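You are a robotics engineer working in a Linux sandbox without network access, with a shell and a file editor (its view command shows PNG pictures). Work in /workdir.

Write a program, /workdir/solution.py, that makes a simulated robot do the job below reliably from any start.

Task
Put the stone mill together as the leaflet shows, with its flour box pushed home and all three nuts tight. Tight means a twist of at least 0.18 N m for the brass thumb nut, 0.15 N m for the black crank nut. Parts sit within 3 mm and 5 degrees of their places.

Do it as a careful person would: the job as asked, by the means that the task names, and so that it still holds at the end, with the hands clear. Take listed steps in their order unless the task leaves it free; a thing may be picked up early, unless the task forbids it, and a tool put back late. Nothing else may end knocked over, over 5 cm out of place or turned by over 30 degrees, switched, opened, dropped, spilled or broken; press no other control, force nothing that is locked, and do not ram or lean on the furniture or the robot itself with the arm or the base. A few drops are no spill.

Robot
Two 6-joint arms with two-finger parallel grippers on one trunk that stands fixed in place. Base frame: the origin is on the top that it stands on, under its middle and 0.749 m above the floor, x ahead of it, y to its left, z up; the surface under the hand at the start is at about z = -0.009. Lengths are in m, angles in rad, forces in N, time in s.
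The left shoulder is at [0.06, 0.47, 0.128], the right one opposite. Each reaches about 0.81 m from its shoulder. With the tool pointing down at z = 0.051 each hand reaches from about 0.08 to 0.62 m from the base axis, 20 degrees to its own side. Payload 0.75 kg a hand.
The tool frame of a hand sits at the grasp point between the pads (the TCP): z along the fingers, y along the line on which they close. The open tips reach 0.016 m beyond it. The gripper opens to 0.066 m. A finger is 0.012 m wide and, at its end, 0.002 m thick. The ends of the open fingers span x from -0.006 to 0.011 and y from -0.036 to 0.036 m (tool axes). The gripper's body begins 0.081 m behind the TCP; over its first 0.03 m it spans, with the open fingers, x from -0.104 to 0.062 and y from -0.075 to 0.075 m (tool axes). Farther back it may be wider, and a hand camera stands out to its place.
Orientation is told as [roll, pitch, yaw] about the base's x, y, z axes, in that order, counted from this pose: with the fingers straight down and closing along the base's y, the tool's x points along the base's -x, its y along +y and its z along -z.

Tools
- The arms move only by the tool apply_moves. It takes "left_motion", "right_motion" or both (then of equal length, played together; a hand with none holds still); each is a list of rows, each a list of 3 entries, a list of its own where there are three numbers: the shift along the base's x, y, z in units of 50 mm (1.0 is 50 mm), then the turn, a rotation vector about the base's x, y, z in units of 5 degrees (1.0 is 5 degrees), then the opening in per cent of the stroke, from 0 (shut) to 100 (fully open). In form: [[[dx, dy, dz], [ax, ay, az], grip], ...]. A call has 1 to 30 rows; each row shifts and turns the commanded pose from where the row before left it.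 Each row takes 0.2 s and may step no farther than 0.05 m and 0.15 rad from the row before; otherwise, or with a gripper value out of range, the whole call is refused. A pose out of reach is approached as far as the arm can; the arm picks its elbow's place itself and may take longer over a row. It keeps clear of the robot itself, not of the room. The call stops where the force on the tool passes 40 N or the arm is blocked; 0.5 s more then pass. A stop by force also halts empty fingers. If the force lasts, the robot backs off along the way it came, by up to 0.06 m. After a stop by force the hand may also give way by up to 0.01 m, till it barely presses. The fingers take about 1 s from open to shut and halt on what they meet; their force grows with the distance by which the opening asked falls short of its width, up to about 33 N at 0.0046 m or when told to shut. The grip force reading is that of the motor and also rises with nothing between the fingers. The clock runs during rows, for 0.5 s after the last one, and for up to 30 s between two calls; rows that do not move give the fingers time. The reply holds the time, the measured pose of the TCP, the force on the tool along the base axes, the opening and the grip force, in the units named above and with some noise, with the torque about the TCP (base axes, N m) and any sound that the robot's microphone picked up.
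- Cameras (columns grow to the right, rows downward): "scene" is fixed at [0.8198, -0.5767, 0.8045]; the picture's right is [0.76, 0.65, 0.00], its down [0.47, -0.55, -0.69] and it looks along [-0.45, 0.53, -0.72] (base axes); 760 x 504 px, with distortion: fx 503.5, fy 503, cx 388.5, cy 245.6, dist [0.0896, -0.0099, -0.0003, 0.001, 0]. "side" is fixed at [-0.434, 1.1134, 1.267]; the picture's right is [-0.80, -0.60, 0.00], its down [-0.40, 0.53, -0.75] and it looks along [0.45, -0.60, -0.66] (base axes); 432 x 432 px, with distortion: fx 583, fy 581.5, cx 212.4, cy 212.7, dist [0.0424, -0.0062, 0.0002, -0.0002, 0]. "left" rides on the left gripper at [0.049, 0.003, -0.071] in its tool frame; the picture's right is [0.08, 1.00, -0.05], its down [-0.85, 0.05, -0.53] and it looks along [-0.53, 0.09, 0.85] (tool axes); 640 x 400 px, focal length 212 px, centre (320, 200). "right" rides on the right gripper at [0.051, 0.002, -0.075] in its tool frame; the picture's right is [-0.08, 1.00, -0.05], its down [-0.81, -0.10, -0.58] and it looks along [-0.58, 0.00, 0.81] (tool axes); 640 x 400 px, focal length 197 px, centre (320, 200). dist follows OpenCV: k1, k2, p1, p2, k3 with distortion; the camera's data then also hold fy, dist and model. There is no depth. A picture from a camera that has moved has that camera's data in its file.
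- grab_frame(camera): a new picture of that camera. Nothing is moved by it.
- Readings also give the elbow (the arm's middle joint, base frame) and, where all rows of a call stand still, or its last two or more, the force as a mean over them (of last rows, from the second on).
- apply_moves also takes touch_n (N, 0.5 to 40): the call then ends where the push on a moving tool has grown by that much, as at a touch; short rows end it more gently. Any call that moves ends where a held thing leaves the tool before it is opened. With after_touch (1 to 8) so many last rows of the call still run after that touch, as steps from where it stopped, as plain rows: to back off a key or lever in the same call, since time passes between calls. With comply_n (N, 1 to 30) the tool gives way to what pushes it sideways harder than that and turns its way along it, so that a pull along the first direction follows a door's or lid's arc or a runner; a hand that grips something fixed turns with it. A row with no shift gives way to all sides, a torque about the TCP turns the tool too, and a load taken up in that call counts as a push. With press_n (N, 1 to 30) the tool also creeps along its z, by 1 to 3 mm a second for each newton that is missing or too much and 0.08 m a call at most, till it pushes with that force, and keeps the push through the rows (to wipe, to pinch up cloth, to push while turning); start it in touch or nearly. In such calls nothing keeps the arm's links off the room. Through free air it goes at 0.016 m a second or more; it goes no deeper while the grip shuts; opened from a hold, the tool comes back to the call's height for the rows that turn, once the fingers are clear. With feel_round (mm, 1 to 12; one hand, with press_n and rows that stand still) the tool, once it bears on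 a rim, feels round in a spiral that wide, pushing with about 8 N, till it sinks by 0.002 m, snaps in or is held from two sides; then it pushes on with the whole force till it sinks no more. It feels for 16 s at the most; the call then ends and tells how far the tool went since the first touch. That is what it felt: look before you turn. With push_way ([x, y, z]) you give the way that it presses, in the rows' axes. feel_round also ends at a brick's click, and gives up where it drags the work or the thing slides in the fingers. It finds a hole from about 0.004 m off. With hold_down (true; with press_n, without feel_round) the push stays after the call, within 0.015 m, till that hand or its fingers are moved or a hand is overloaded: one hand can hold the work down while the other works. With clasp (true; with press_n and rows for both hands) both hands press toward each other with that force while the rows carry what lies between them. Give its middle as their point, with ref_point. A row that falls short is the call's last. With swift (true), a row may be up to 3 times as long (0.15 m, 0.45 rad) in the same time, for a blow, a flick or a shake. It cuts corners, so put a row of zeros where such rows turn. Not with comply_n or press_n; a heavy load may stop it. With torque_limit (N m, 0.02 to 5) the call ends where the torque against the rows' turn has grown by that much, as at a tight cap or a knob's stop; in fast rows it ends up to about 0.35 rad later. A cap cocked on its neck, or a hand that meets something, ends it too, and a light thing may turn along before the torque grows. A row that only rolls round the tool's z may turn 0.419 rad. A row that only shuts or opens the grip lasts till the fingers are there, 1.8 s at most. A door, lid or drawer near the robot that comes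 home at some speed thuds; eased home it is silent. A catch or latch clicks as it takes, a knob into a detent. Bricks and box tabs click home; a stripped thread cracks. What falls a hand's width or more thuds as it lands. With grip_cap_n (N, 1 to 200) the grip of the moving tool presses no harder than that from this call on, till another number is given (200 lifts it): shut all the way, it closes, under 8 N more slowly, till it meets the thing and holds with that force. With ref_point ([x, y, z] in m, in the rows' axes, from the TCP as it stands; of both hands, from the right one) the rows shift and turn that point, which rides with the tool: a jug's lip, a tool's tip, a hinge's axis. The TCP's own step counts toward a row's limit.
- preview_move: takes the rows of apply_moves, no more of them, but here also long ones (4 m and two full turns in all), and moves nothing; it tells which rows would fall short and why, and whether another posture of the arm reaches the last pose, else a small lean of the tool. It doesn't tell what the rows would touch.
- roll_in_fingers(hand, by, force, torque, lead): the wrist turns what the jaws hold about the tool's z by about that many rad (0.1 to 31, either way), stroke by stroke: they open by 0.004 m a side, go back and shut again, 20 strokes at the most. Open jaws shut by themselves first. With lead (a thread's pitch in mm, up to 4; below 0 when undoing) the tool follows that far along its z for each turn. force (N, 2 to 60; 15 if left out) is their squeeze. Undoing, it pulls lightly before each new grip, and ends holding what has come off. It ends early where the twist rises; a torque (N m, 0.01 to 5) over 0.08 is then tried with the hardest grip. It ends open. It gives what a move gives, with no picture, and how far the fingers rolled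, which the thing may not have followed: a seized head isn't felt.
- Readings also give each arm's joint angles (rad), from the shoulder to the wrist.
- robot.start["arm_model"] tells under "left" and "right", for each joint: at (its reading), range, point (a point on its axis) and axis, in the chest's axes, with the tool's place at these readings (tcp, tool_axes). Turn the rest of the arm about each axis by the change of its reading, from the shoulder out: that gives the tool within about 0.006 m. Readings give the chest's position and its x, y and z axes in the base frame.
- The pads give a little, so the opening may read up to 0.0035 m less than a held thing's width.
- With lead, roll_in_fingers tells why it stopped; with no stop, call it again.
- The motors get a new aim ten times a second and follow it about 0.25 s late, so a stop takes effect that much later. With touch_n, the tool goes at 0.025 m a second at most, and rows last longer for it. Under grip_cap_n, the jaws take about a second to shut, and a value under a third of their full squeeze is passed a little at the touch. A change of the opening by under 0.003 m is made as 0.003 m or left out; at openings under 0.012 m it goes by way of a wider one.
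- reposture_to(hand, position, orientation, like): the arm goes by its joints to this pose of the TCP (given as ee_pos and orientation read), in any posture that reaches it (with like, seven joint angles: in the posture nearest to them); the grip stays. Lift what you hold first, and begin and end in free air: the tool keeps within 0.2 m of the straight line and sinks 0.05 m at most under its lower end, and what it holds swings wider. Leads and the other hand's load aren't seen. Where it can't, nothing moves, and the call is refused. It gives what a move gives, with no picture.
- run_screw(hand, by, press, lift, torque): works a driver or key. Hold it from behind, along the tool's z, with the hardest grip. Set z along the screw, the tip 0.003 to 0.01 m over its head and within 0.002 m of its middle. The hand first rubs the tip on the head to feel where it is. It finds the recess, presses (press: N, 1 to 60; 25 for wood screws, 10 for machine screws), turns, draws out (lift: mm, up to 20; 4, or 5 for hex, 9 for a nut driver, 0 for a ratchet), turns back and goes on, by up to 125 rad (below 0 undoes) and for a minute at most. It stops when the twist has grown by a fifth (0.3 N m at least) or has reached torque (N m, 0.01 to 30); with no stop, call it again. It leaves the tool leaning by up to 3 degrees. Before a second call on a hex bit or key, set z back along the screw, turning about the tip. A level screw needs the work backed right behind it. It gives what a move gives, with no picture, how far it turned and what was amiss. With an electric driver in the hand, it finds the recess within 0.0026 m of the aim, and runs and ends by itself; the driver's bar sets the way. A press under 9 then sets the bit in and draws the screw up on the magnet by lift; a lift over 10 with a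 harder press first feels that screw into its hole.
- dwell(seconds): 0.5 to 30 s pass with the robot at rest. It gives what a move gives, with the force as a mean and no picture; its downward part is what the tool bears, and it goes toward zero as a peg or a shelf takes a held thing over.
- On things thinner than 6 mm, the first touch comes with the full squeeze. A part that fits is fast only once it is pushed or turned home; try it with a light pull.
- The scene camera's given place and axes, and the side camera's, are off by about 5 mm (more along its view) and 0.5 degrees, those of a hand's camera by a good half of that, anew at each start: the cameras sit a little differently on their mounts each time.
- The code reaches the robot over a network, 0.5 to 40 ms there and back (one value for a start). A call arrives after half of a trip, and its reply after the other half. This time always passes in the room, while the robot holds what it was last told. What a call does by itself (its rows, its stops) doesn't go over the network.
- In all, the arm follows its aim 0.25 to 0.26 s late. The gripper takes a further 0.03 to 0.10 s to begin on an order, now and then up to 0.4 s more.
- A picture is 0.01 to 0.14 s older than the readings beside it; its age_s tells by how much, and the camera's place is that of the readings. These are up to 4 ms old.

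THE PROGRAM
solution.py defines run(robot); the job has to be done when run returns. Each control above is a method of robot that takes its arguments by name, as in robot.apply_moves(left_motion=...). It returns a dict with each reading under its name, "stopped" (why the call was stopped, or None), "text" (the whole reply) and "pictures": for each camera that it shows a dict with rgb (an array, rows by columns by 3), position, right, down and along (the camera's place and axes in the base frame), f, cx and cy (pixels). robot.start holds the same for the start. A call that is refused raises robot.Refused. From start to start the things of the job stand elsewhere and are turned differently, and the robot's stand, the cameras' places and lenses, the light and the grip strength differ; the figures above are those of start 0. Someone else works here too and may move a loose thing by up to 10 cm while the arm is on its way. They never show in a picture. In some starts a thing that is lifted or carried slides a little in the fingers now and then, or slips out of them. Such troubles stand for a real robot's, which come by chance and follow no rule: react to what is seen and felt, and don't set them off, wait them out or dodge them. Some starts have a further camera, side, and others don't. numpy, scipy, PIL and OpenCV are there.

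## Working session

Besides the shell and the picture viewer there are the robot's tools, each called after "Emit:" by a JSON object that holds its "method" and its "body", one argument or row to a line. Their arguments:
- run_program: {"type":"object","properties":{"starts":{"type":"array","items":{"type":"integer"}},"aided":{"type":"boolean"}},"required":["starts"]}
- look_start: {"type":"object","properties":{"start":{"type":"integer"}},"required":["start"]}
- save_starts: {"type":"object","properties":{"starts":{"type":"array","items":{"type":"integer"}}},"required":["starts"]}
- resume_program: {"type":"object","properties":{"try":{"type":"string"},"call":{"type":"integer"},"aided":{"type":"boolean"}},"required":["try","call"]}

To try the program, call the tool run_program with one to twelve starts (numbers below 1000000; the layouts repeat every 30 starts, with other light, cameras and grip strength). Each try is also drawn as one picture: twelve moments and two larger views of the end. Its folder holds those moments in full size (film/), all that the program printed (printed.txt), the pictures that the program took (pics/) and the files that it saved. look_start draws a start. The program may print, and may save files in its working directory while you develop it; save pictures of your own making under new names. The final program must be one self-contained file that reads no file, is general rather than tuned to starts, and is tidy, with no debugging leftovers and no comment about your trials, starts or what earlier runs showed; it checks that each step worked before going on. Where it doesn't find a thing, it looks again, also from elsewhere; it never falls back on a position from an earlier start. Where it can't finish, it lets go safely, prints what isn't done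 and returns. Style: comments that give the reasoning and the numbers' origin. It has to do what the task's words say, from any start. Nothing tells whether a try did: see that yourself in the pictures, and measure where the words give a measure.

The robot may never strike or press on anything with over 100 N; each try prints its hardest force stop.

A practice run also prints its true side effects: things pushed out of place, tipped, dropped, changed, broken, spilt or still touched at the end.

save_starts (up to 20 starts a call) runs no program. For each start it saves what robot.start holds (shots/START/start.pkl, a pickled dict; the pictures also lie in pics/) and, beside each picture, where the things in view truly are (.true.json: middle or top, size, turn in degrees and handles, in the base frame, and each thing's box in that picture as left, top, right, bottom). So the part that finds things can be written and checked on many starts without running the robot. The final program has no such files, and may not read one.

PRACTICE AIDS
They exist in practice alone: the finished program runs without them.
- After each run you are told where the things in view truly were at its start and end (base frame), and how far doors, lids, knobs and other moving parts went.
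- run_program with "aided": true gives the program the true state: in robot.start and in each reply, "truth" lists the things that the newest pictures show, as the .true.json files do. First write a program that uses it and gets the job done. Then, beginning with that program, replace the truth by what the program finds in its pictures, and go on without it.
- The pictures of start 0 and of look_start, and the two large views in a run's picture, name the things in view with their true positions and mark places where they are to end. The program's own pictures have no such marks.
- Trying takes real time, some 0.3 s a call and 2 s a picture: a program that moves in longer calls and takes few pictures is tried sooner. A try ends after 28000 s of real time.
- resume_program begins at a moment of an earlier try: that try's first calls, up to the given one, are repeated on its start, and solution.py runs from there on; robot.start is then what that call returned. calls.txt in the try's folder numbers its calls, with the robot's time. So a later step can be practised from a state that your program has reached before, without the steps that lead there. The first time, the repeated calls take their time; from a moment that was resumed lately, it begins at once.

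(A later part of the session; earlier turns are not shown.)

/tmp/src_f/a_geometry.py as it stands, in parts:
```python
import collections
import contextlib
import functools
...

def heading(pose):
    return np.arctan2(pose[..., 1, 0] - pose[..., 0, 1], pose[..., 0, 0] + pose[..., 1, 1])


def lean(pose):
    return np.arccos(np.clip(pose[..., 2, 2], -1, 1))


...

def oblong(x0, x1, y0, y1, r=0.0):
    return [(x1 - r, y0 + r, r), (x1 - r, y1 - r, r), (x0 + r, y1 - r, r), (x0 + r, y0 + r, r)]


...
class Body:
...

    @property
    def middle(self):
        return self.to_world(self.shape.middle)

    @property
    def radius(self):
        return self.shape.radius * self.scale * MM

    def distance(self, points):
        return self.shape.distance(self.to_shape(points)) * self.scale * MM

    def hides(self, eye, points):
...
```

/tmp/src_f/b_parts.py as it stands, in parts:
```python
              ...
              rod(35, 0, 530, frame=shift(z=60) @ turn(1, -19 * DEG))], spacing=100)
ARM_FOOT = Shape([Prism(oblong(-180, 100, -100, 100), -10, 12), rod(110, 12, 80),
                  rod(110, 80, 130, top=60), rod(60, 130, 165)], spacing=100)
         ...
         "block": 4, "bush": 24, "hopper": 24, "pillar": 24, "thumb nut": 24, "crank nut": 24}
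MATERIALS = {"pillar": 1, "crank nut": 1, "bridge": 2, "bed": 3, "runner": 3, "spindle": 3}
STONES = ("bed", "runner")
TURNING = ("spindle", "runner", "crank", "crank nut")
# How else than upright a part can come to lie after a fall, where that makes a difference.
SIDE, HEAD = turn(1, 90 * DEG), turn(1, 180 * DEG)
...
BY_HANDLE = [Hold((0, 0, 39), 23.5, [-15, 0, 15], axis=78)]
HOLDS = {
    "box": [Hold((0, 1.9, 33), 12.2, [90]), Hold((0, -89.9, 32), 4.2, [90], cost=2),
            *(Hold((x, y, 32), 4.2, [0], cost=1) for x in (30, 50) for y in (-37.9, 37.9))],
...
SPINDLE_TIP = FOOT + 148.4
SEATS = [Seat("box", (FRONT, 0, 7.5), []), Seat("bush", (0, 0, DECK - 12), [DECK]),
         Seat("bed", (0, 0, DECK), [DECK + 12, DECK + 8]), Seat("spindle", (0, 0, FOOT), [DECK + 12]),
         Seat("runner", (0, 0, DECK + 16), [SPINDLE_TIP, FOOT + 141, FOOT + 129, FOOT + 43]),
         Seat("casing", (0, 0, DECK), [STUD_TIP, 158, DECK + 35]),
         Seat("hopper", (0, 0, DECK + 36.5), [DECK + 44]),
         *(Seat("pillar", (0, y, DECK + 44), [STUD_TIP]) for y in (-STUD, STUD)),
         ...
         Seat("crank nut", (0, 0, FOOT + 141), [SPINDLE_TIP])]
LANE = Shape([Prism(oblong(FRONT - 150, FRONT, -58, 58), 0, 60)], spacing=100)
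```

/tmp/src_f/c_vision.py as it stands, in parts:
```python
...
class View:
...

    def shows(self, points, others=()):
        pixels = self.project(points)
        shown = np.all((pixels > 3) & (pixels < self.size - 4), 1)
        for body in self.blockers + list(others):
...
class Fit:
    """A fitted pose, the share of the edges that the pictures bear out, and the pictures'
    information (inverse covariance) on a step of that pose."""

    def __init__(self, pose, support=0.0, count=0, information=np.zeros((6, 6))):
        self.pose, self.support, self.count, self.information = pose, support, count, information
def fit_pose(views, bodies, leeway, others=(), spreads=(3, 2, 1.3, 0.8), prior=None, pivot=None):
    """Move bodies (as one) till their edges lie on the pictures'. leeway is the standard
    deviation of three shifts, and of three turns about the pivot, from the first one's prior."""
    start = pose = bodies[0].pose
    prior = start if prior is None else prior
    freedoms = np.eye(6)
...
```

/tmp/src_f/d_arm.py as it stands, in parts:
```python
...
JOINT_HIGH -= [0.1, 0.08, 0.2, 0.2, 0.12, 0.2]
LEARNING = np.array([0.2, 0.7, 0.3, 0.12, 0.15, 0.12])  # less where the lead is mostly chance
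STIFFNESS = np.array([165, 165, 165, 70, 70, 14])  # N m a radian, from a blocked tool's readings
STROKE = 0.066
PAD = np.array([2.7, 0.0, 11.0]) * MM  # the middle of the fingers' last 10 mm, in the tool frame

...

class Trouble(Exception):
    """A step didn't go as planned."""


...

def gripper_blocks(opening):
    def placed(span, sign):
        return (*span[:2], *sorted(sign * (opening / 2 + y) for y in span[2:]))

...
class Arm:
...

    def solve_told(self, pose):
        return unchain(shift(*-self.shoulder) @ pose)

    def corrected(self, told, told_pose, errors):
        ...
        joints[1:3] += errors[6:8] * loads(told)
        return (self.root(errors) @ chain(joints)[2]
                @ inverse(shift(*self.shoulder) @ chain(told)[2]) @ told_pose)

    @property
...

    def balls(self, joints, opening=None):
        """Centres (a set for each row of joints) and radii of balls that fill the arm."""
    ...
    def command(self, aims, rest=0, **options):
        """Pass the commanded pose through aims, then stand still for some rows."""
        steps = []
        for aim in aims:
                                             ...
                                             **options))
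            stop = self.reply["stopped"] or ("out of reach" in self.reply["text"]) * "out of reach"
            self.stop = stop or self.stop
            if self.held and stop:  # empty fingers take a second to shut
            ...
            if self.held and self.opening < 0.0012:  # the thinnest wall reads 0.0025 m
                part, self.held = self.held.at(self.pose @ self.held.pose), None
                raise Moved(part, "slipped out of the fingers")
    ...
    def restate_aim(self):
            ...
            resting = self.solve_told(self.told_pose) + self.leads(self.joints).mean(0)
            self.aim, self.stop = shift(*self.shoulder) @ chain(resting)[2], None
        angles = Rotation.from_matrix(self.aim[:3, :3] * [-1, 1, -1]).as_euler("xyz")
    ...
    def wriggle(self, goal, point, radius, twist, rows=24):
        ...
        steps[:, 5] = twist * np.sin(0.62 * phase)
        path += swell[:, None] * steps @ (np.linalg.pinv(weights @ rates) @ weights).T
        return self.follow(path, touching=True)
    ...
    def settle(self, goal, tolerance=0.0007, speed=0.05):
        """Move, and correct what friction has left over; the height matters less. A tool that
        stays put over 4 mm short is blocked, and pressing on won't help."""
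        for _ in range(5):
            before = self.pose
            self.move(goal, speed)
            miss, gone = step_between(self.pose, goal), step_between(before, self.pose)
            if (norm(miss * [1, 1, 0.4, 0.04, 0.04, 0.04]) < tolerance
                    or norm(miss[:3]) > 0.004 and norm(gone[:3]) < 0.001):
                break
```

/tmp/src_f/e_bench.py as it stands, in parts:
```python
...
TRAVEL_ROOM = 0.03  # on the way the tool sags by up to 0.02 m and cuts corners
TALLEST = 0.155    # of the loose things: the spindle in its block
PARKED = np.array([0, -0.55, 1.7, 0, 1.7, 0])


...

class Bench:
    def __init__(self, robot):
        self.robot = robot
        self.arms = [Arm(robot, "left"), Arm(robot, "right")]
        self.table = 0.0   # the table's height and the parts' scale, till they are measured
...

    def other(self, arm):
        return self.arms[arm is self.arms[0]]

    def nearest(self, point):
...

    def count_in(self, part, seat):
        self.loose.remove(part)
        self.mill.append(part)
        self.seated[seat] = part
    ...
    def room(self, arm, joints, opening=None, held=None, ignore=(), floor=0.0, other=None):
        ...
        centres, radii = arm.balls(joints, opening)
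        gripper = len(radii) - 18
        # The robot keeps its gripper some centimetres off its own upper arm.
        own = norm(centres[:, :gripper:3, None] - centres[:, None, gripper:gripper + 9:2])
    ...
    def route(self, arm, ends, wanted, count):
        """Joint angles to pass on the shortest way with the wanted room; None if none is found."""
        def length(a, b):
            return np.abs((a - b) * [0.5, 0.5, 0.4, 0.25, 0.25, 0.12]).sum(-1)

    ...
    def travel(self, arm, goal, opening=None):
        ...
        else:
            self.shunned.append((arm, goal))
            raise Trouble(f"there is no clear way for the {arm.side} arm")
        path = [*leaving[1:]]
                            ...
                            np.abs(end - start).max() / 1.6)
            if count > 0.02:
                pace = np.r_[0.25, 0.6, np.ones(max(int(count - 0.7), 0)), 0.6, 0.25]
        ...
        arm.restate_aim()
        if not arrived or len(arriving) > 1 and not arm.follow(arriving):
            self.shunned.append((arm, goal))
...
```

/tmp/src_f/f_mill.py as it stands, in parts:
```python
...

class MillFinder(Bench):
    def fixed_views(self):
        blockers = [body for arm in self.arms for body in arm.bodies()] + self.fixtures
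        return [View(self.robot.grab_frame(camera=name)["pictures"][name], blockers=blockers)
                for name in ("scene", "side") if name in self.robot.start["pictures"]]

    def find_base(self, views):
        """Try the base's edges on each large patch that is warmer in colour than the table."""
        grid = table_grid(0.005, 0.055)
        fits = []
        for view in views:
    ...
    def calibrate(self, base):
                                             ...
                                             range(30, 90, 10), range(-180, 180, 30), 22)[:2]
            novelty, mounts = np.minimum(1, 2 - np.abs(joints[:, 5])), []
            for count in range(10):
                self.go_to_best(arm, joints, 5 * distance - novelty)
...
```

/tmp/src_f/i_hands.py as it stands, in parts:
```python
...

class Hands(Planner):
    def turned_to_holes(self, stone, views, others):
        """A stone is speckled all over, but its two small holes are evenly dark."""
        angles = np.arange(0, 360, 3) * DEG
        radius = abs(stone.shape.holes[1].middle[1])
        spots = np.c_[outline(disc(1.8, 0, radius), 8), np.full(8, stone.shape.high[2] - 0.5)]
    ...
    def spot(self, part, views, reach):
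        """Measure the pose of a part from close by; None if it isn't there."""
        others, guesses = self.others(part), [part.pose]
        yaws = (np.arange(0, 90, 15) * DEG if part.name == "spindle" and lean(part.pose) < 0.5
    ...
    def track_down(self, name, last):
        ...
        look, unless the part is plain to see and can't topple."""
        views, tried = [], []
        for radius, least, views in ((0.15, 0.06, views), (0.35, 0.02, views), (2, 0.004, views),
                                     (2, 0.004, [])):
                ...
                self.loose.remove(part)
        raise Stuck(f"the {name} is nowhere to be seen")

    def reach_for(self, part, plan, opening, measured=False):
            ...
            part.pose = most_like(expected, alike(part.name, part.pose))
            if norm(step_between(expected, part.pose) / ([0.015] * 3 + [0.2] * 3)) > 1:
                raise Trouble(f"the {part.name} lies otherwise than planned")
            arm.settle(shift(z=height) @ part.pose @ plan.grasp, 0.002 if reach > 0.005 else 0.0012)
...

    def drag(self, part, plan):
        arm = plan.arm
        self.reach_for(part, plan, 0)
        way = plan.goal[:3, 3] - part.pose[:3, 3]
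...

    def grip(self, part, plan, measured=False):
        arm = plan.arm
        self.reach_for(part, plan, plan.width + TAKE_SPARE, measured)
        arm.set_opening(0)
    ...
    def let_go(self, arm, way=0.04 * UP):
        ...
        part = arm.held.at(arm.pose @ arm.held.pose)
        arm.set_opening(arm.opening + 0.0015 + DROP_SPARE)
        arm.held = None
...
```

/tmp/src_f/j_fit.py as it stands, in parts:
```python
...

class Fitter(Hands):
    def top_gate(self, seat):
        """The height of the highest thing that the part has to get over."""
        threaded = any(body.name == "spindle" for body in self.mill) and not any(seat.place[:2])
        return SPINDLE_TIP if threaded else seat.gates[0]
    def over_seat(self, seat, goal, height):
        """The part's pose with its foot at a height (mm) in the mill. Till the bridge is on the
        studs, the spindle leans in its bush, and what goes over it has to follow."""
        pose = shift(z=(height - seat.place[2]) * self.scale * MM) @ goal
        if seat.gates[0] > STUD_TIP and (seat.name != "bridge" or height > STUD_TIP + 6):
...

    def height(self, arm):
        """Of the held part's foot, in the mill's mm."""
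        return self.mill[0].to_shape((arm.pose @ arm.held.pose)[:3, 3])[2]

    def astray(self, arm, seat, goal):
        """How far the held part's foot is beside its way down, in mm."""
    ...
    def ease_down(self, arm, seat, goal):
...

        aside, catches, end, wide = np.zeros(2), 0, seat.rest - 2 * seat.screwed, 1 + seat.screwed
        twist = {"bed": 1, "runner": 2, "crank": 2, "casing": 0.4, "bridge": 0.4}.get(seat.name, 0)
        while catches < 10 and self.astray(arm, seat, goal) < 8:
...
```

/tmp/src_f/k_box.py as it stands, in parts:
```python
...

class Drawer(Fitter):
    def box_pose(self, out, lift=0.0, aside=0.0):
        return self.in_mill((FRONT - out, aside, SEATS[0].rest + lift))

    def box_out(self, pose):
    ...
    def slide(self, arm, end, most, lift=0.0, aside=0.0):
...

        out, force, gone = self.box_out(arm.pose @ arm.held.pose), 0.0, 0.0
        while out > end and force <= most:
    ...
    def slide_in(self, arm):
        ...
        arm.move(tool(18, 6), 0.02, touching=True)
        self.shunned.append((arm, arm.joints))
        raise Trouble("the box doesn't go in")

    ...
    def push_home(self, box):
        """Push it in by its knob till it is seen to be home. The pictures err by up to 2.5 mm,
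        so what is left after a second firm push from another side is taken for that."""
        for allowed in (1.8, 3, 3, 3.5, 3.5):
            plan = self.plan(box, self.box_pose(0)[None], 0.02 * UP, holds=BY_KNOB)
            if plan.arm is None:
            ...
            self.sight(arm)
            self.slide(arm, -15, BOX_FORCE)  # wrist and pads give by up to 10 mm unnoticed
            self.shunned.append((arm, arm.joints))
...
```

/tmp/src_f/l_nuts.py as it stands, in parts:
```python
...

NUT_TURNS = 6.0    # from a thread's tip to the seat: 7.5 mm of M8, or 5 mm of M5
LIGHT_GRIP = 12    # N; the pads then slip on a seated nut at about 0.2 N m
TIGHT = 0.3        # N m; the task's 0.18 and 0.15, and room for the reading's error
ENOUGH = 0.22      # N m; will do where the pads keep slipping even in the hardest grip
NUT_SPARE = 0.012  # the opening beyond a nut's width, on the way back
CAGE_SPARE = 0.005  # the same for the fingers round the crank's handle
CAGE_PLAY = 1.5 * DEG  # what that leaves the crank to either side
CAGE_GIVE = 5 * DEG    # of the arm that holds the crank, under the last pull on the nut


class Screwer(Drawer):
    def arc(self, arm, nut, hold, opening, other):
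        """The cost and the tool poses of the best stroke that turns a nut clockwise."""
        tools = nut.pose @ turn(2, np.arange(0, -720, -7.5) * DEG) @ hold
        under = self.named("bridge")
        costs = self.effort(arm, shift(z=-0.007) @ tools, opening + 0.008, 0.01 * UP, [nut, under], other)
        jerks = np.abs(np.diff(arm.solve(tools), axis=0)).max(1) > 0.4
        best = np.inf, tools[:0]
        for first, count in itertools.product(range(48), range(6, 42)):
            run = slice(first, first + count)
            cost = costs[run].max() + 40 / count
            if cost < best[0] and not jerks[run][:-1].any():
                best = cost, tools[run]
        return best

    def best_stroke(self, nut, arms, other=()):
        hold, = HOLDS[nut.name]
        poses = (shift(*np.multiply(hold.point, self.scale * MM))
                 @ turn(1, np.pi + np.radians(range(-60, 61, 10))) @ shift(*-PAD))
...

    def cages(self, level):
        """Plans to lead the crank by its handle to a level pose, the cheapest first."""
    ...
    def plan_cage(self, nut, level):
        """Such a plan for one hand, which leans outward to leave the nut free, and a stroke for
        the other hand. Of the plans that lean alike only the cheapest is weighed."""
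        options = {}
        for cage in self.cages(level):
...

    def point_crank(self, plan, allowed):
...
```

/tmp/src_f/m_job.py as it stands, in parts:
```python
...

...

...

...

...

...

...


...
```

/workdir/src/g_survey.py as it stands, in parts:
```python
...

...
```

```bash
cd /workdir && awk 'length>100{print FILENAME":"FNR": "$0}' src/*.py; cat dev/ed.py; cat dev/dry.py | head -80; cat dev/par.sh dev/x_job.py; python -m pyflakes --version; python -m pycodestyle --version; python -m flake8 --version
```

```text
src/b_parts.py:10: MAST = Shape([rod(52, -10, 45), rod(52, 45, 90, top=35), Prism(oblong(-190, -50, -90, 90), 550, 760),
src/b_parts.py:40:     "box": Shape([Prism(oblong(0, BOX_LENGTH, -40, 40), 0, 38.5), Prism(oblong(-8, 0, -47, 47), 0, 40),
src/b_parts.py:59:     "crank": Shape([Prism([(0, 0, 12), (78, 0, 9)], 0, 12), rod(5.85, 12, 31, 78, top=11.4, sides=24),
src/b_parts.py:138:          Seat("bed", (0, 0, DECK), [DECK + 12, DECK + 8]), Seat("spindle", (0, 0, FOOT), [DECK + 12]),
src/c_vision.py:103:         return np.round(pixels).astype(int), np.round(np.arctan2(du, -dv) * 12 / np.pi).astype(int) % 12
src/c_vision.py:217:                 scores = ndimage.maximum_filter(view.shift_scores(points, along, span), 2 * play + 1)
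src/d_arm.py:246:             aims.append(shift(*self.shoulder) @ chain(joints + offsets + lead + torques / STIFFNESS)[2])
src/d_arm.py:327:         steps = np.outer(radius * np.cos(phase), np.eye(6)[0]) + np.outer(radius * np.sin(phase), np.eye(6)[1])
src/e_bench.py:102:             crowding = np.exp(-room[:last + 1] / 0.004).sum() + 100 * (TRAVEL_ROOM - room[last]).clip(0)
src/e_bench.py:164:             count = 8 / speed * max(norm(steps[:, :3]).max() / 0.04, norm(steps[:, 3:]).max() / 0.13,
src/g_survey.py:29:     return np.float32(ramp(paper / np.percentile(white, 99), 0.75, 0.92) * ramp(blur(ink, 7), 0.02, 0.15))
src/g_survey.py:81:         rows, layers = apply(SHEET_FRAME, np.outer([30, 90, 150, 210, 270, 350], [0, 1, 0])) * MM, []
src/g_survey.py:91:             for (row, layer), x in itertools.product(zip(rows, layers), np.linspace(-0.27, 0.27, 7)):
src/g_survey.py:113:         tints = np.log(view.smooth + 20) @ np.float32([[1 / 3, 1, -0.5], [1 / 3, 0, 1], [1 / 3, -1, -0.5]])
src/g_survey.py:123:         materials = [ramp(warm, 0.12, 0.28), ramp(-bright, 0.35, 0.7) * ramp(np.hypot(warm, green), 0.2, 0.1),
src/g_survey.py:125:                      ramp(grain, 0.03, 0.07) * ramp(blur(bright, 2), -0.8, -0.5) * ramp(warm, 0.45, 0.3)]
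src/h_plans.py:15:     poses = (shift(hold.axis * scale * MM) @ turn(2, about) @ shift(*np.multiply(hold.point, scale * MM))
src/h_plans.py:19:     return [pose for pose in poses if shape.distance(apply(pose, fingers) / (scale * MM)).min() > -1.7]
src/h_plans.py:84:         for opening, gone in itertools.product(np.unique(openings), np.arange(0.003, norm(way), 0.03)):
src/h_plans.py:107:                                                               widths[able] + DROP_SPARE, way, [part])
src/h_plans.py:187:                 costs += cost + 30 * way @ unit(part.middle - arm.shoulder) - 40 * min(gaps[-1], 0.04)
src/i_hands.py:27:         guesses += [pose for _, pose in search(views, part, spun(part, yaws), reach, others=others)[:4]]
src/i_hands.py:100:             found = [(score - 0.04 * sum(norm(place - part.middle) < 0.02 for place in self.mirages),
src/i_hands.py:104:                 if score + patch < 0.8 or any(norm((part.middle - place)[:2]) < 0.025 for place in tried):
src/i_hands.py:110:                             or self.tell_way_up(part, self.look_at(self.nearest(part.middle), part.middle, 3))):
src/i_hands.py:147:         if abs(arm.opening + 0.0015 - plan.width) > 0.003 + 0.03 * plan.width or arm.opening < 0.0015:
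src/i_hands.py:172:         scores = np.hstack([own.move_scores(points, along, few) for few in np.array_split(slips, 20)])
src/j_fit.py:71:                 if catches and not seat.screwed and self.height(arm) < min(seat.gates[-1] - 3, end + 10):
src/j_fit.py:121:         if not self.ease_down(arm, seat, goal) and (self.height(arm) > seat.gates[0] - 6 or seat.screwed
src/j_fit.py:135:         fit = max(fits, key=lambda fit: fit.support * fit.count / (fit.count + 10) + 0.05 * (fit is fits[0]))
src/l_nuts.py:22:         costs = self.effort(arm, shift(z=-0.007) @ tools, opening + 0.008, 0.01 * UP, [nut, under], other)
src/l_nuts.py:37:         return min(((*self.arc(arm, nut, pose, opening, other), arm) for arm in arms for pose in poses),
src/l_nuts.py:164:         nut.pose = self.over_seat(seat, self.in_mill(seat.place), self.mill[0].to_shape(nut.pose[:3, 3])[2])
src/l_nuts.py:166:             for yaw in SEATS[-2].yaw, heading(inverse(self.mill[0].pose) @ self.named("crank").pose):
src/m_job.py:101:             elif plan.cost > 5 and part in self.movable() and self.shift_aside(part, plan.cost - 0.5):
src/m_job.py:170:         for body in [self.named("block")] * (part.name == "spindle" and part in self.loose) + [part]:
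def sub(f,a,b):
    f='/workdir/'+f;s=open(f).read(); assert s.count(a)==1,(f,a,s.count(a)); open(f,'w').write(s.replace(a,b))
def between(f,a,b,new):
    f='/workdir/'+f;s=open(f).read(); assert s.count(a)==1,(f,a,s.count(a)); i=s.index(a); j=s.index(b,i+1) if b else len(s); open(f,'w').write(s[:i]+new+s[j:])
# whole flow on a kinematic stand-in with perfect vision
exec(open('/workdir/dev/lib.py').read());exec(open('/workdir/dev/mock.py').read().replace('from lib import *','').replace('__main__','x'))
import os,builtins
exec(compile(open('/workdir/dev/hooks.py').read(),'hooks','exec'));DRY=True
def fit_pose(views,bodies,*a,**k): return Fit(bodies[0].pose,.7,200)
def search(views,body,poses,*a,**k): return [(.7,p) for p in poses]
Arm.leads=lambda s,j:np.zeros((2,6))
class M2(Mock):
    def apply_moves(s,**k):
        r=Mock.apply_moves(s,**k);s.t=s.rows*.2+s.calls*.7
        for a in s.J.arms:
            if a.side+'_motion' in k and a.grip==0: s.r[a.side+'_grip_width']=r[a.side+'_grip_width']=max(s.w-.0013,0)
        return dict(r,t=s.t)
class Dry(Job):
    def route(s,arm,E,w,c):
        t=time.time();r=Job.route(s,arm,E,w,c)
        if r is None or time.time()-t>2: s.o.append('!%s%.0fs'%('none'*(r is None),time.time()-t))
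        return r
    def reach_for(s,part,plan,*o): s.robot.r.w=plan.width;s.o.append('%s%s%.1f/%d'%('['*bool(norm(plan.goal[:2,3]-s.mill[0].pose[:2,3])>.1),part.name[:3]+'N'*('nut' in part.name)+plan.arm.side[0].upper(),plan.cost,tilt_of(plan.grasp))) if plan.cost>4.5 or norm(plan.goal[:2,3]-s.mill[0].pose[:2,3])>.1 else 0;Job.reach_for(s,part,plan,*o)
    def turned_to_holes(s,stone,*a): return stone
    def check_hold(s,*a): pass
    def measure_spindle(s,arm):
        if s.todo[0].name=='runner': s.named('spindle').pose=s.in_mill((0,0,FOOT),float(os.environ.get('ASKEW',0))*DEG)
        Job.measure_spindle(s,arm)
    def cage(s,plan,a,b): s.o.append('cage%s%d>%d'%(plan.arm.side[0],a/DEG,heading(inverse(s.mill[0].pose)@plan.goal)/DEG));Job.cage(s,plan,a,b)
    def lifts_off(s,a): return False
    def look_for(s,part,seat): s.loose.append(part)
    def look(s,arm): return View(s.robot.start['pictures'][arm.side])
    def twist(s,arm): return .4
    def screw(s,arm,T,*a): s.o.append('<%s a%d t%d>'%(arm.side[0],7.5*len(T)-7,180-lean(T[0])/DEG+.5));return Job.screw(s,arm,T,*a)
def dry(n,prep=None):
    os.makedirs(f'/tmp/dry/{n}',exist_ok=True);os.chdir(f'/tmp/dry/{n}');R=M2(n);t=time.time()
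    def main(tap):
        L=layout(Job,n);J=R.J=Dry(tap);J.o=[];J.lost=[]
        for k in('scale','loose','table','mill'):setattr(J,k,getattr(L,k))
        for a in J.arms:J.park(a)
        prep and prep(J)
        J.work()
    globals()['_print']=lambda *a,**k: builtins.print(*a,**k) if k else R.J.o.append('\n     '+' '.join(a)) if 'together' not in a[0] else 0
    dev_run(R,main);builtins.print(n,'%.0fs sim %.0f'%(time.time()-t,R.t),*R.J.o,flush=True)
if __name__=='__main__':
    for n in map(int,sys.argv[1:]): dry(n)
#!/bin/bash
# par.sh script args... : split args over two processes
s=$1; shift; L=("$@"); h=$(( (${#L[@]}+1)/2 )); export OMP_NUM_THREADS=1 OPENBLAS_NUM_THREADS=1
python $s ${L[@]:0:$h} > /tmp/par_a.txt 2>&1 & python $s ${L[@]:$h} > /tmp/par_b.txt 2>&1; wait; cat /tmp/par_a.txt /tmp/par_b.txt
LIMIT = 9000
def run(robot): dev_run(robot, lambda tap: Job(tap).work())
python3.13: No module named pyflakes
python3.13: No module named pycodestyle
python3.13: No module named flake8
```

```bash
cd /workdir && cat > /tmp/e1.py <<'EOF'
import sys,glob,re
sys.path.insert(0,'/workdir/dev')
from ed import *
# ---------------------------------------------------------------- geometry
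f='src/a_geometry.py'
sub(f,'import collections\n','''"""Puts the stone mill together in the leaflet's order.

The parts fit with about 0.5 mm of play, while the arms' readings are off by millimetres and
degrees and their force readings are mostly friction. So the work is done by sight: each part
is modelled as a solid, and its edges are fitted to the pictures of the hands' cameras.

1. Find the mill's base and calibrate both arms on it; then find the loose parts.
2. For each part: choose an arm and a hold, measure the part from close by, take it, measure
   how it lies in the fingers, ease it into its place, let go, and see that it rests there.
3. Slide the flour box in and push it home by its knob. Run the nuts down stroke by stroke and
   pull them tight by the wrist's torque; for the crank nut, the other hand holds the crank.
4. If a part has been moved or has slipped out, search for it and do that step again.

The classes from Bench to Job each add one of these skills to the one before. Lengths are in m
and angles in rad, but shapes and places on the mill are in mm.
"""

import collections
''')
sub(f,'''def heading(pose):
''','''def heading(pose):
    """Its turn about the vertical."""
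''')
sub(f,'''def lean(pose):
''','''def lean(pose):
    """The angle between its z and the vertical."""
''')
sub(f,'''def oblong(x0, x1, y0, y1, r=0.0):
''','''def oblong(x0, x1, y0, y1, r=0.0):
    """The corner circles of a rectangle that is rounded by r."""
''')
# ---------------------------------------------------------------- parts
f='src/b_parts.py'
between(f,'MAST = Shape','ARM_FOOT','''MAST = Shape([rod(52, -10, 45), rod(52, 45, 90, top=35),
              rod(35, 0, 530, frame=shift(z=60) @ turn(1, -19 * DEG)),
              Prism(oblong(-190, -50, -90, 90), 550, 760)], spacing=100)
''')
sub(f,'''Shape([Prism(oblong(0, BOX_LENGTH, -40, 40), 0, 38.5), Prism(oblong(-8, 0, -47, 47), 0, 40),
''','''Shape([Prism(oblong(0, BOX_LENGTH, -40, 40), 0, 38.5),
                  Prism(oblong(-8, 0, -47, 47), 0, 40),
''')
sub(f,'''0, 12), rod(5.85, 12, 31, 78, top=11.4, sides=24),
''','''0, 12),
                    rod(5.85, 12, 31, 78, top=11.4, sides=24),
''')
sub(f,'''MATERIALS = {''','''# How a part stands out from the table: 1 black, 2 green, 3 speckled; the rest is 0, warm.
MATERIALS = {''')
sub(f,'''TURNING = ("spindle", "runner", "crank", "crank nut")
''','''TURNING = ("spindle", "runner", "crank", "crank nut")  # these go round with the crank
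''')
sub(f,'''HOLDS = {
''','''# The holds lie high on the parts, so that the fingers stay clear of what a part goes into.
HOLDS = {
''')
between(f,'SEATS = [','         Seat("runner"','''SEATS = [Seat("box", (FRONT, 0, 7.5), []),
         Seat("bush", (0, 0, DECK - 12), [DECK]),
         Seat("bed", (0, 0, DECK), [DECK + 12, DECK + 8]),
         Seat("spindle", (0, 0, FOOT), [DECK + 12]),
''')
sub(f,'''LANE = Shape''','''BOX_SEAT, CRANK_SEAT = SEATS[0], SEATS[-2]
LANE = Shape''')
# ---------------------------------------------------------------- vision
f='src/c_vision.py'
sub(f,'''    def shows(self, points, others=()):
''','''    def shows(self, points, others=()):
        """Which points are in the picture, and hidden neither by blockers nor by others."""
''')
sub(f,'''        return np.round(pixels).astype(int), np.round(np.arctan2(du, -dv) * 12 / np.pi).astype(int) % 12
''','''        bins = np.round(np.arctan2(du, -dv) * 12 / np.pi).astype(int) % 12
        return np.round(pixels).astype(int), bins
''')
between(f,'''    """A fitted pose, the share''','''    def __init__(self, pose, support''','''    """A fitted pose, the share of the edges that the pictures bear out (its support), and the
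    pictures' information (inverse covariance) on a step of that pose.

    A thing that is there has a support of 0.4 to 0.9, as the light goes; wood grain and clutter
    alone give up to about 0.35. Limits on support lie near that gap: above it where a thing is
    searched for, below it where it is merely checked to be still there."""

''')
sub(f,'''                scores = ndimage.maximum_filter(view.shift_scores(points, along, span), 2 * play + 1)
''','''                scores = view.shift_scores(points, along, span)
                scores = ndimage.maximum_filter(scores, 2 * play + 1)
''')
sub(f,'''    deviation of three shifts, and of three turns about the pivot, from the first one's prior."""
''','''    deviation of three shifts, and of three turns about the pivot, from the first one's prior.
    spreads tell how many pixels off an edge is looked for, round by round."""
''')
# ---------------------------------------------------------------- arm
f='src/d_arm.py'
sub(f,'''LEARNING = np.array([0.2, 0.7, 0.3, 0.12, 0.15, 0.12])  # less where the lead is mostly chance
''','''# The share of a joint's miss that goes into its lead; less where the miss is mostly chance.
LEARNING = np.array([0.2, 0.7, 0.3, 0.12, 0.15, 0.12])
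''')
sub(f,'''STROKE = 0.066
''','''STROKE = 0.066     # the gripper's full opening
PAD_GIVE = 0.0015  # the opening reads about that much less than a held thing's width
''')
sub(f,'''def gripper_blocks(opening):
''','''def gripper_blocks(opening):
    """The entries of both fingers and of the palm; opening in mm."""
''')
sub(f,'''            aims.append(shift(*self.shoulder) @ chain(joints + offsets + lead + torques / STIFFNESS)[2])
''','''            aims.append(self.forward_told(joints + offsets + lead + torques / STIFFNESS))
''')
sub(f,'''    def solve_told(self, pose):
''','''    def forward_told(self, told):
        return shift(*self.shoulder) @ chain(told)[2]

    def solve_told(self, pose):
''')
sub(f,'''        return (self.root(errors) @ chain(joints)[2]
                @ inverse(shift(*self.shoulder) @ chain(told)[2]) @ told_pose)
''','''        return self.root(errors) @ chain(joints)[2] @ inverse(self.forward_told(told)) @ told_pose
''')
sub(f,'shift(*self.shoulder) @ chain(resting)[2], None','self.forward_told(resting), None')
sub(f,'''        """Pass the commanded pose through aims, then stand still for some rows."""
''','''        """Pass the commanded pose through aims, then stand still for some rows. A row may
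        take up to 0.05 m and 0.15 rad, a call up to 30 rows."""
''')
sub(f,'''            stop = self.reply["stopped"] or ("out of reach" in self.reply["text"]) * "out of reach"
''','''            stop = self.reply["stopped"] or (SHORT if SHORT in self.reply["text"] else None)
''')
sub(f,'''

class Trouble(Exception):''','''SHORT = "out of reach"  # the reply's words for rows that fell short


class Trouble(Exception):''')
between(f,'''        steps = np.outer(radius * np.cos(phase)''','''        path += swell''','''        steps = np.zeros((rows, 6))
        steps[:, 0], steps[:, 1] = radius * np.cos(phase), radius * np.sin(phase)
        steps[:, 5] = twist * np.sin(0.62 * phase)  # out of step, so that all pairings come up
''')
between(f,'''        """Move, and correct what friction''',None,'''        """Move, and correct what friction has left over; the height matters less. A tool that
        stays put after a stop or over 4 mm short is blocked, and pressing on won't help."""
        for _ in range(5):
            before = self.pose
            arrived = self.move(goal, speed)
            miss, gone = step_between(self.pose, goal), step_between(before, self.pose)
            blocked = norm(gone[:3]) < 0.001 and (not arrived or norm(miss[:3]) > 0.004)
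            if blocked or norm(miss * [1, 1, 0.4, 0.04, 0.04, 0.04]) < tolerance:
                break
''')
# ---------------------------------------------------------------- bench
f='src/e_bench.py'
sub(f,'''TALLEST = 0.155    # of''','''TALLEST = 0.155     # of''')
sub(f,'''PARKED = np.array([0, -0.55, 1.7, 0, 1.7, 0])
''','''PARKED = np.array([0, -0.55, 1.7, 0, 1.7, 0])  # joint angles: the hand high, by its shoulder
''')
sub(f,'''class Bench:
''','''class Bench:
    """Keeps track of what is where, and moves the arms clear of it."""

''')
sub(f,'''    def other(self, arm):
        return self.arms[arm is self.arms[0]]
''','''    @property
    def base(self):
        return self.mill[0]

    def place_of(self, pose):
        """Where a pose's origin is, in the mill's frame and mm."""
        return self.base.to_shape(pose[:3, 3])

    def other(self, arm):
        return next(other for other in self.arms if other is not arm)
''')
sub(f,'''    def count_in(self, part, seat):
''','''    def count_in(self, part, seat):
        """From now on the part belongs to the mill."""
''')
sub(f,'''        gripper = len(radii) - 18
''','''        gripper = len(radii) - 18  # after its balls come nine each of upper arm and forearm
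''')
sub(f,'''            crowding = np.exp(-room[:last + 1] / 0.004).sum() + 100 * (TRAVEL_ROOM - room[last]).clip(0)
            ways.append((crowding, path[:last + 1]))
''','''            crowding = np.exp(-room[:last + 1] / 0.004).sum()
            ways.append((crowding + 100 * (TRAVEL_ROOM - room[last]).clip(0), path[:last + 1]))
''')
sub(f,'''        def length(a, b):
            return''','''        def length(a, b):  # about how far the hand moves at the most: each joint by its lever
            return''')
between(f,'''            count = 8 / speed * max(''','''            if count > 0.02''','''            # At full speed, a row moves the tool 0.04 m or 0.13 rad, or a joint 0.2 rad.
            count = max(8 * norm(steps[:, :3]).max() / 0.04, 8 * norm(steps[:, 3:]).max() / 0.13,
                        np.abs(end - start).max() / 0.2) / speed
''')
between(f,'''        if not arrived or len(arriving) > 1''','''            self.shunned.append((arm, goal))
            raise Trouble(f"the {arm.side} arm was stopped''','''        if arrived and len(arriving) > 1 and not arm.follow(arriving):
            # Beside its own body the robot holds back by some millimetres, which does no harm.
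            arrived = arm.stop == SHORT and norm((arm.forward(goal) - arm.pose)[:3, 3]) < 0.008
        if not arrived:
''')
# ---------------------------------------------------------------- mill
f='src/f_mill.py'
sub(f,'''class MillFinder(Bench):
''','''class MillFinder(Bench):
    """The base is screwed down and has long, clear edges, so it serves as the one reference
    for both arms and for every picture."""

''')
sub(f,'''        grid = table_grid(0.005, 0.055)
''','''        grid = table_grid(0.005, 0.055)  # at about the height of its deck
''')
sub(f,'''            novelty, mounts = np.minimum(1, 2 - np.abs(joints[:, 5])), []
''','''            # Each posture is as unlike the earlier ones as can be: that tells the offsets apart.
            novelty, mounts = np.minimum(1, 2 - np.abs(joints[:, 5])), []
''')
# ---------------------------------------------------------------- survey
f='src/g_survey.py'
sub(f,'''CELL = 0.003
''','''CELL = 0.003  # of the maps of the table: about two pixels of a hand's camera from 0.3 m
LIKELY = 0.64  # the least score of search() that counts as a part; clutter stays below it
''')
sub(f,'if score > 0.64 and','if score > LIKELY and')
sub(f,'''    return np.float32(ramp(paper / np.percentile(white, 99), 0.75, 0.92) * ramp(blur(ink, 7), 0.02, 0.15))
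''','''    return np.float32(ramp(paper / np.percentile(white, 99), 0.75, 0.92)
                      * ramp(blur(ink, 7), 0.02, 0.15))
''')
sub(f,'''def lacking(names, parts):
''','''def lacking(names, parts):
    """The names (some come twice) for which there is no part."""
''')
sub(f,'''class Surveyor(MillFinder):
''','''class Surveyor(MillFinder):
    """Colours shift with the light, so they only suggest places; edges decide what is there."""

''')
sub(f,'''        return [Body("leaflet", LEAFLET, fit.pose, scale)] * bool(len(poses) and fit.support > 0.55)
''','''        found = len(poses) and fit.support > 0.55
        return [Body("leaflet", LEAFLET, fit.pose, scale)] if found else []
''')
sub(f,'''        rows, layers = apply(SHEET_FRAME, np.outer([30, 90, 150, 210, 270, 350], [0, 1, 0])) * MM, []
''','''        # 25 probes lie on the sheet and should show paper; 17 lie round it and shouldn't.
        rows = apply(SHEET_FRAME, np.outer([30, 90, 150, 210, 270, 350], [0, 1, 0])) * MM
        columns, layers = np.linspace(-0.27, 0.27, 7), []
''')
sub(f,'zip(rows, layers), np.linspace(-0.27, 0.27, 7)):','zip(rows, layers), columns):')
sub(f,'''        tints = np.log(view.smooth + 20) @ np.float32([[1 / 3, 1, -0.5], [1 / 3, 0, 1], [1 / 3, -1, -0.5]])
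''','''        mixing = np.float32([[1 / 3, 1, -0.5], [1 / 3, 0, 1], [1 / 3, -1, -0.5]])
        tints = np.log(view.smooth + 20) @ mixing
''')
between(f,'''        materials = [ramp(warm''','''        return np.float32(np.dstack''','''        materials = [ramp(warm, 0.12, 0.28),
                     ramp(-bright, 0.35, 0.7) * ramp(np.hypot(warm, green), 0.2, 0.1),
                     ramp(green - warm / 2, 0.06, 0.16),
                     ramp(grain, 0.03, 0.07) * ramp(blur(bright, 2), -0.8, -0.5)
                     * ramp(warm, 0.45, 0.3)]
''')
# ---------------------------------------------------------------- plans
f='src/h_plans.py'
between(f,'def hold_poses(','\n\ndef toppled','''def hold_poses(shape, scale, hold, steepest):
    """A hold's tool poses in the part's frame, tilted about the pads by up to so many degrees."""
    about, slant, flip, tilt = np.radians(combinations(hold.turns, hold.slants, [0, 180],
                                                       range(-steepest, steepest + 1, 10)))
    size = scale * MM
    poses = (shift(hold.axis * size) @ turn(2, about) @ shift(*np.multiply(hold.point, size))
             @ turn(0, slant) @ turn(2, flip) @ turn(1, np.pi + tilt) @ shift(*-PAD))
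    # Leaning fingers must not cut into a curved wall by more than the pads give.
    fingers = fingertip_shape(hold.width * scale).points[::6] * MM
    return [pose for pose in poses if shape.distance(apply(pose, fingers) / size).min() > -1.7]
''')
sub(f,'''def most_like(pose, poses):
''','''def most_like(pose, poses):
    """The one of the poses that is turned most nearly like this one."""
''')
sub(f,'''class Plan:
''','''class Plan:
    """An arm, its tool's pose in a part's frame, the width held, and where the part is to go."""

''')
sub(f,'''class Planner(Surveyor):
    def in_mill(self, place, yaw=0.0):
''','''class Planner(Surveyor):
    """Costs are on one scale: an easy move costs about 2, and each drawback (a joint at its
    limit, a full reach, no room to spare, a posture that has just failed) adds up to 2."""

    def in_mill(self, place, yaw=0.0):
        """The pose for a place in the mill's frame and mm."""
''')
sub(f,'''        for opening, gone in itertools.product(np.unique(openings), np.arange(0.003, norm(way), 0.03)):
''','''        along = np.arange(0.003, norm(way), 0.03)
        for opening, gone in itertools.product(np.unique(openings), along):
''')
between(f,'''                cost = (extra + take / 2)[able]''','''                goal, k =''','''                cost = (extra + take / 2)[able] + self.effort(
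                    arm, goals[:, None] @ holds[able], widths[able] + DROP_SPARE, way, [part])
''')
sub(f,'''                costs += cost + 30 * way @ unit(part.middle - arm.shoulder) - 40 * min(gaps[-1], 0.04)
''','''                farther = way @ unit(part.middle - arm.shoulder)
                costs += cost + 30 * farther - 40 * min(gaps[-1], 0.04)
''')
EOF
python /tmp/e1.py
```

```text
(no output)
```

```bash
cd /workdir && cat > /tmp/e2.py <<'EOF'
import sys,glob,re
sys.path.insert(0,'/workdir/dev')
from ed import *
for f in sorted(glob.glob('/workdir/src/*.py')):
    if 'e_bench' in f or 'b_parts' in f: continue
    s=open(f).read()
    s=s.replace('self.mill[0].to_shape((arm.pose @ arm.held.pose)[:3, 3])','self.place_of(arm.load.pose)')
    s=re.sub(r'self\.mill\[0\]\.to_shape\((\w+\.pose)\[:3, 3\]\)',r'self.place_of(\1)',s)
    s=s.replace('self.mill[0]','self.base').replace('SEATS[0]','BOX_SEAT').replace('SEATS[-2]','CRANK_SEAT')
    s=s.replace('arm.held.at(arm.pose @ arm.held.pose)','arm.load').replace('arm.pose @ arm.held.pose','arm.load.pose').replace('self.held.at(self.pose @ self.held.pose)','self.load')
    open(f,'w').write(s)
sub('src/d_arm.py','''    def balls(self''','''    @property
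    def load(self):
        """The held part in the base frame."""
        return self.held.at(self.pose @ self.held.pose)

    def balls(self''')
# ---------------------------------------------------------------- hands
f='src/i_hands.py'
sub(f,'''class Hands(Planner):
''','''class Hands(Planner):
    """Parts may be moved by someone else and may slip, so each is looked at just before it is
    taken, and again in the fingers."""

''')
sub(f,'''        """Measure the pose of a part from close by; None if it isn't there."""
''','''        """Measure a part from close by, within reach of where it should be; None if it isn't
        there. A part that lies flat on the table is kept level."""
''')
sub(f,'''        guesses += [pose for _, pose in search(views, part, spun(part, yaws), reach, others=others)[:4]]
''','''        found = search(views, part, spun(part, yaws), reach, others=others)
        guesses += [pose for _, pose in found[:4]]
''')
between(f,'''        views, tried = [], []
''','''        raise Stuck(f"the {name} is nowhere''','''        def doubt(part):
            return 0.04 * sum(norm(place - part.middle) < 0.02 for place in self.mirages)

        def confirmed(part):
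            arm = self.nearest(part.middle)
            return self.tell_way_up(part, self.look_at(arm, part.middle, 3))

        first, tried = [], []
        for radius, least, views in ((0.15, 0.06, first), (0.35, 0.02, first), (2, 0.004, first),
                                     (2, 0.004, [])):
            self.survey(views, 2.5, least, last, radius)
            layers = self.carve(views)
            found = [(score - doubt(part), patch, part) for model in ways_to_lie(name, self.scale)
                     for score, patch, part
                     in self.guesses(model, layers, views, slice(6), last, radius + 0.05)]
            for score, patch, part in sorted(found, key=lambda item: -item[0] - item[1])[:6]:
                known = any(norm((part.middle - place)[:2]) < 0.025 for place in tried)
                if known or score + patch < 0.8:
                    continue
                self.loose.append(part)
                tried.append(part.middle)
                with contextlib.suppress(Trouble):  # a place that can't be looked at is left out
                    if (score > LIKELY + 0.04 and name not in TOPPLED) or confirmed(part):
                        return
                self.loose.remove(part)
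''')
sub(f,'''            if norm(step_between(expected, part.pose) / ([0.015] * 3 + [0.2] * 3)) > 1:
''','''            # The plan's room for fingers and joints covers no more than 15 mm or 0.2 rad.
            if norm(step_between(expected, part.pose) / ([0.015] * 3 + [0.2] * 3)) > 1:
''')
sub(f,'''    def drag(self, part, plan):
''','''    def drag(self, part, plan):
        """Draw a part over the table; it has to be found anew afterward."""
''')
sub(f,'''    def grip(self, part, plan, measured=False):
''','''    def grip(self, part, plan, measured=False):
        """Shut the fingers on a part; the opening tells whether they have got it."""
''')
sub(f,'''        if abs(arm.opening + 0.0015 - plan.width) > 0.003 + 0.03 * plan.width or arm.opening < 0.0015:
''','''        amiss = abs(arm.opening + PAD_GIVE - plan.width)
        if amiss > 0.003 + 0.03 * plan.width or arm.opening < PAD_GIVE:
''')
sub(f,'''        scores = np.hstack([own.move_scores(points, along, few) for few in np.array_split(slips, 20)])
''','''        scores = np.hstack([own.move_scores(points, along, few)
                            for few in np.array_split(slips, 20)])
''')
sub(f,'arm.opening + 0.0015 + DROP_SPARE','arm.opening + PAD_GIVE + DROP_SPARE')
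# ---------------------------------------------------------------- fit
f='src/j_fit.py'
sub(f,'''class Fitter(Hands):
''','''class Fitter(Hands):
    """Heights here are those of a part's foot in the mill's frame, in mm."""

''')
between(f,'''    def height(self, arm):''','''    def astray''','''    def height(self, arm):
        return self.place_of(arm.load.pose)[2]

''')
sub(f,'''        """The part's pose with its foot at a height (mm) in the mill. Till the bridge is on the
        studs, the spindle leans in its bush, and what goes over it has to follow."""
''','''        """The part's pose at a height over its goal. Till the bridge is on the studs, the
        spindle leans in its bush, and what goes over it has to follow."""
''')
sub(f,'''        aside, catches, end, wide = np.zeros(2), 0, seat.rest - 2 * seat.screwed, 1 + seat.screwed
        twist =''','''        aside, catches = np.zeros(2), 0
        end, wide = (seat.rest - 2, 2) if seat.screwed else (seat.rest, 1)
        # Parts that go on pins, studs or a square also twist by about their play, in degrees.
        twist =''')
sub(f,'''                if catches and not seat.screwed and self.height(arm) < min(seat.gates[-1] - 3, end + 10):
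                    return True  # past the last gate, only the hand keeps it from sliding home
''','''                past_gates = self.height(arm) < min(seat.gates[-1] - 3, end + 10)
                if catches and past_gates and not seat.screwed:
                    return True  # only the hand keeps it from sliding home
''')
between(f,'''        if not self.ease_down(arm, seat, goal) and''','''            self.shunned.append((arm, arm.joints))
            clear''','''        down = self.ease_down(arm, seat, goal)
        threaded = self.height(arm) <= seat.gates[0] - 6 and self.astray(arm, seat, goal) <= 6
        if not down and (seat.screwed or not threaded):
''')
sub(f,'''        fit = max(fits, key=lambda fit: fit.support * fit.count / (fit.count + 10) + 0.05 * (fit is fits[0]))
''','''        fit = max(fits, key=lambda fit: fit.support * fit.count / (fit.count + 10)
                  + 0.05 * (fit is fits[0]))
''')
# ---------------------------------------------------------------- box
f='src/k_box.py'
sub(f,'''class Drawer(Fitter):
''','''class Drawer(Fitter):
    """The box's place is told by how far it stands out of the base, in mm."""

''')
between(f,'''        """Push it in by its knob''','''            plan = self.plan(box''','''        """Push it in by its knob till it is seen to be home. It is held low, since its front
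        clears the lintel by only 2 mm. The pictures err by 1 mm, at worst by 2.5, so what is
        left after several firm pushes from different sides is taken for that."""
        for lift, allowed in ((-1.5, 1.5), (-3, 1.5), (-3, 2), (-4, 3), (-1.5, 3.5)):
''')
sub(f,'''self.slide(arm, -15, BOX_FORCE)  # wrist and pads give by up to 10 mm unnoticed''','''self.slide(arm, -15, BOX_FORCE, lift)  # wrist and pads give by up to 10 mm unnoticed''')
# ---------------------------------------------------------------- nuts
f='src/l_nuts.py'
between(f,'NUT_TURNS = ','''        best = np.inf, tools[:0]''','''NUT_TURNS = 6.0        # from a thread's tip to the seat: 7.5 mm of M8, or 5 mm of M5
STEPS = 48             # of a stroke in a full turn: each is 0.13 rad, so it fits in a row
LIGHT_GRIP = 12        # N; the pads then slip on a seated nut at about 0.2 N m
FULL_GRIP = 200        # N; this lifts the cap on the grip
TIGHT = 0.3            # N m; the task's 0.18 and 0.15, and room for the reading's error
ENOUGH = 0.22          # N m; will do where the pads keep slipping even in the hardest grip
RUNNING = 0.1          # N m; a nut that isn't seated yet reads less than this
NUT_SPARE = 0.012      # the opening beyond a nut's width, on the way back
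CAGE_SPARE = 0.005     # the same for the fingers round the crank's handle
CAGE_PLAY = 1.5 * DEG  # what that leaves the crank to either side
CAGE_GIVE = 5 * DEG    # of the arm that holds the crank, under the last pull on the nut


class Screwer(Drawer):
    """The nuts sit too high for an upright tool in most places, so the whole hand goes round
    them, leaning as it must."""

    def arc(self, arm, nut, hold, opening, other):
        """The cost and the tool poses of the best stroke that turns a nut clockwise: a long
        one, with room for the fingers also when the nut has gone down by 7 mm."""
        tools = nut.pose @ turn(2, -np.arange(2 * STEPS) * 2 * np.pi / STEPS) @ hold
        costs = self.effort(arm, shift(z=-0.007) @ tools, opening + 0.008, 0.01 * UP,
                            [nut, self.named("bridge")], other)
        jerks = np.abs(np.diff(arm.solve(tools), axis=0)).max(1) > 0.4
''')
sub(f,'itertools.product(range(48), range(6, 42))','itertools.product(range(STEPS), range(6, STEPS - 6))')
sub(f,'''    def best_stroke(self, nut, arms, other=()):
''','''    def best_stroke(self, nut, arms, other=()):
        """The cost, the tool poses and the arm, of all leans of the tool and all these arms."""
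''')
between(f,'''        return min(((*self.arc(''','''    def cages''','''        strokes = [(*self.arc(arm, nut, pose, opening, other), arm)
                   for arm in arms for pose in poses]
        return min(strokes, key=lambda stroke: stroke[0])

''')
sub(f,'''        """Such a plan for one hand, which leans outward to leave the nut free, and a stroke for
        the other hand. Of the plans that lean alike only the cheapest is weighed."""
''','''        """A plan for the hand at the handle, which leans outward to leave the nut free, and a
        stroke for the other hand. Of the plans that lean alike only the cheapest is weighed."""
''')
sub(f,'''    def point_crank(self, plan, allowed):
''','''    def point_crank(self, plan, allowed):
        """Turn the crank till it is seen to point as the leaflet shows, within that angle."""
''')
sub(f,'len(twists) > 7 and peak < 0.1:','(len(twists) > 7 and peak < RUNNING):')
sub(f,'''        needed, next_try = (NUT''','''        # A nut that is most of the way down already is tried for tightness at once.
        needed, next_try = (NUT''')
sub(f,'np.greater(peaks, 0.1)','np.greater(peaks, RUNNING)')
sub(f,'''                limit = 0.1 if turns > needed - 2 else 0.5
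''','''                # Far from the seat, a rise of the twist is only the joints' friction.
                limit = RUNNING if turns > needed - 2 else 0.5
''')
sub(f,'arm.set_opening(0, grip_cap_n=200)','arm.set_opening(0, grip_cap_n=FULL_GRIP)')
sub(f,'arm.set_opening(opening, grip_cap_n=200)','arm.set_opening(opening, grip_cap_n=FULL_GRIP)')
sub(f,'or len(peaks) > 1 and min(peaks[-2:]) > ENOUGH','or (len(peaks) > 1 and min(peaks[-2:]) > ENOUGH)')
sub(f,'(peaks[-1] < 0.1)','(peaks[-1] < RUNNING)')
sub(f,'max(reached, 1) / 48','max(reached, 1) / STEPS')
sub(f,'''        for other in (before, seat, before) * (before.name == seat.name):
            if self.tighten(other) < 0.6:
                return
''','''        if before.name == seat.name:
            for other in (before, seat, before):
                if self.tighten(other) < 0.6:
                    break
''')
# ---------------------------------------------------------------- job
f='src/m_job.py'
sub(f,'''class Job(Screwer):
''','''AWKWARD = 5    # the cost from which it pays to look for a way by a place on the table
PATIENCE = 12  # mishaps in one step, after which the job is given up


class Job(Screwer):
    """The leaflet's steps in their order. A step that goes wrong is begun again."""

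''')
between(f,'''            elif plan.cost > 5 and''','''                continue
            elif plan.arm is None''','''            elif (plan.cost > AWKWARD and part in self.movable()
                  and self.shift_aside(part, plan.cost - 0.5)):
''')
between(f,'''        if gap_to([self.lane()], part) < 0 or''','''        earlier =''','''        in_lane = gap_to([self.lane()], part) < 0
        if in_lane or gap_to(self.mill, part) > 0.08:
            return in_lane
''')
sub(f,'''        for body in [self.named("block")] * (part.name == "spindle" and part in self.loose) + [part]:
''','''        with_block = part.name == "spindle" and part in self.loose
        for body in [self.named("block"), part] if with_block else [part]:
''')
sub(f,'''        for places in [[self.spindle_in_block().pose]] * (part.name == "spindle") + choices:
''','''        if part.name == "spindle":
            choices.insert(0, [self.spindle_in_block().pose])
        for places in choices:
''')
sub(f,'''    def put_box_in(self):
''','''    def put_box_in(self):
        """Clear the box's lane and the mill's surroundings first, while the mill is still low."""
''')
sub(f,'''    def put_in(self, seat):
''','''    def put_in(self, seat):
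        """After a mishap, the part may be at its seat or in a hand already."""
''')
between(f,'''    def withdraw(self):''','''

def run(robot)''','''    def withdraw(self):
        """Set down what is held and take both hands clear, the upper one first."""
        for arm in sorted(self.arms, key=lambda arm: -arm.pose[2, 3]):
            for _ in range(3):
                with contextlib.suppress(Stuck, *self.mishaps):
                    if arm.held:
                        self.put_away(arm)
                    self.park(arm)
                    break
            else:
                print(f"The {arm.side} hand couldn't be taken clear.")

    def work(self):
        failures = collections.Counter()
        try:
            while self.todo:
                seat = self.todo[0]
                try:
                    self.do_step(seat)
                    self.todo.remove(seat)
                    self.shunned = []
                except self.mishaps as trouble:
                    print(f"At the {seat.name}: {trouble}.")
                    if isinstance(trouble, Moved):
                        self.miss(trouble.part)
                    failures[seat] += 1
                    if failures[seat] > 2:  # the same way again would only fail again
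                        self.shunned += [(arm, arm.joints) for arm in self.arms]
                    if failures[seat] == PATIENCE:
                        raise Stuck(f"the {seat.name} has failed {PATIENCE} times") from trouble
            print("The mill is put together.")
        except Stuck as reason:
            left = ", ".join(seat.name for seat in self.todo)
            print(f"Stopped, since {reason}. Not done: {left}.")
        finally:
            self.withdraw()
''')
sub(f,'''        self.carried = None  # the plan for the part that is on the way to its seat
''','''        self.carried = None  # the plan for the part that is on the way to its seat
        # A fit or a plan that has nothing to go by ends in a ValueError.
        self.mishaps = Trouble, robot.Refused, ValueError
''')
EOF
python /tmp/e2.py && awk 'length>100{print FILENAME":"FNR": "$0}' src/*.py; dev/build.sh; wc -l solution.py; grep -n "Refused" src/*.py dev/mock.py
```

```text
2837 solution.py
src/d_arm.py:298:        with contextlib.suppress(self.robot.Refused):
src/m_job.py:19:        self.mishaps = Trouble, robot.Refused, ValueError
dev/mock.py:4:    class Refused(Exception): pass
```

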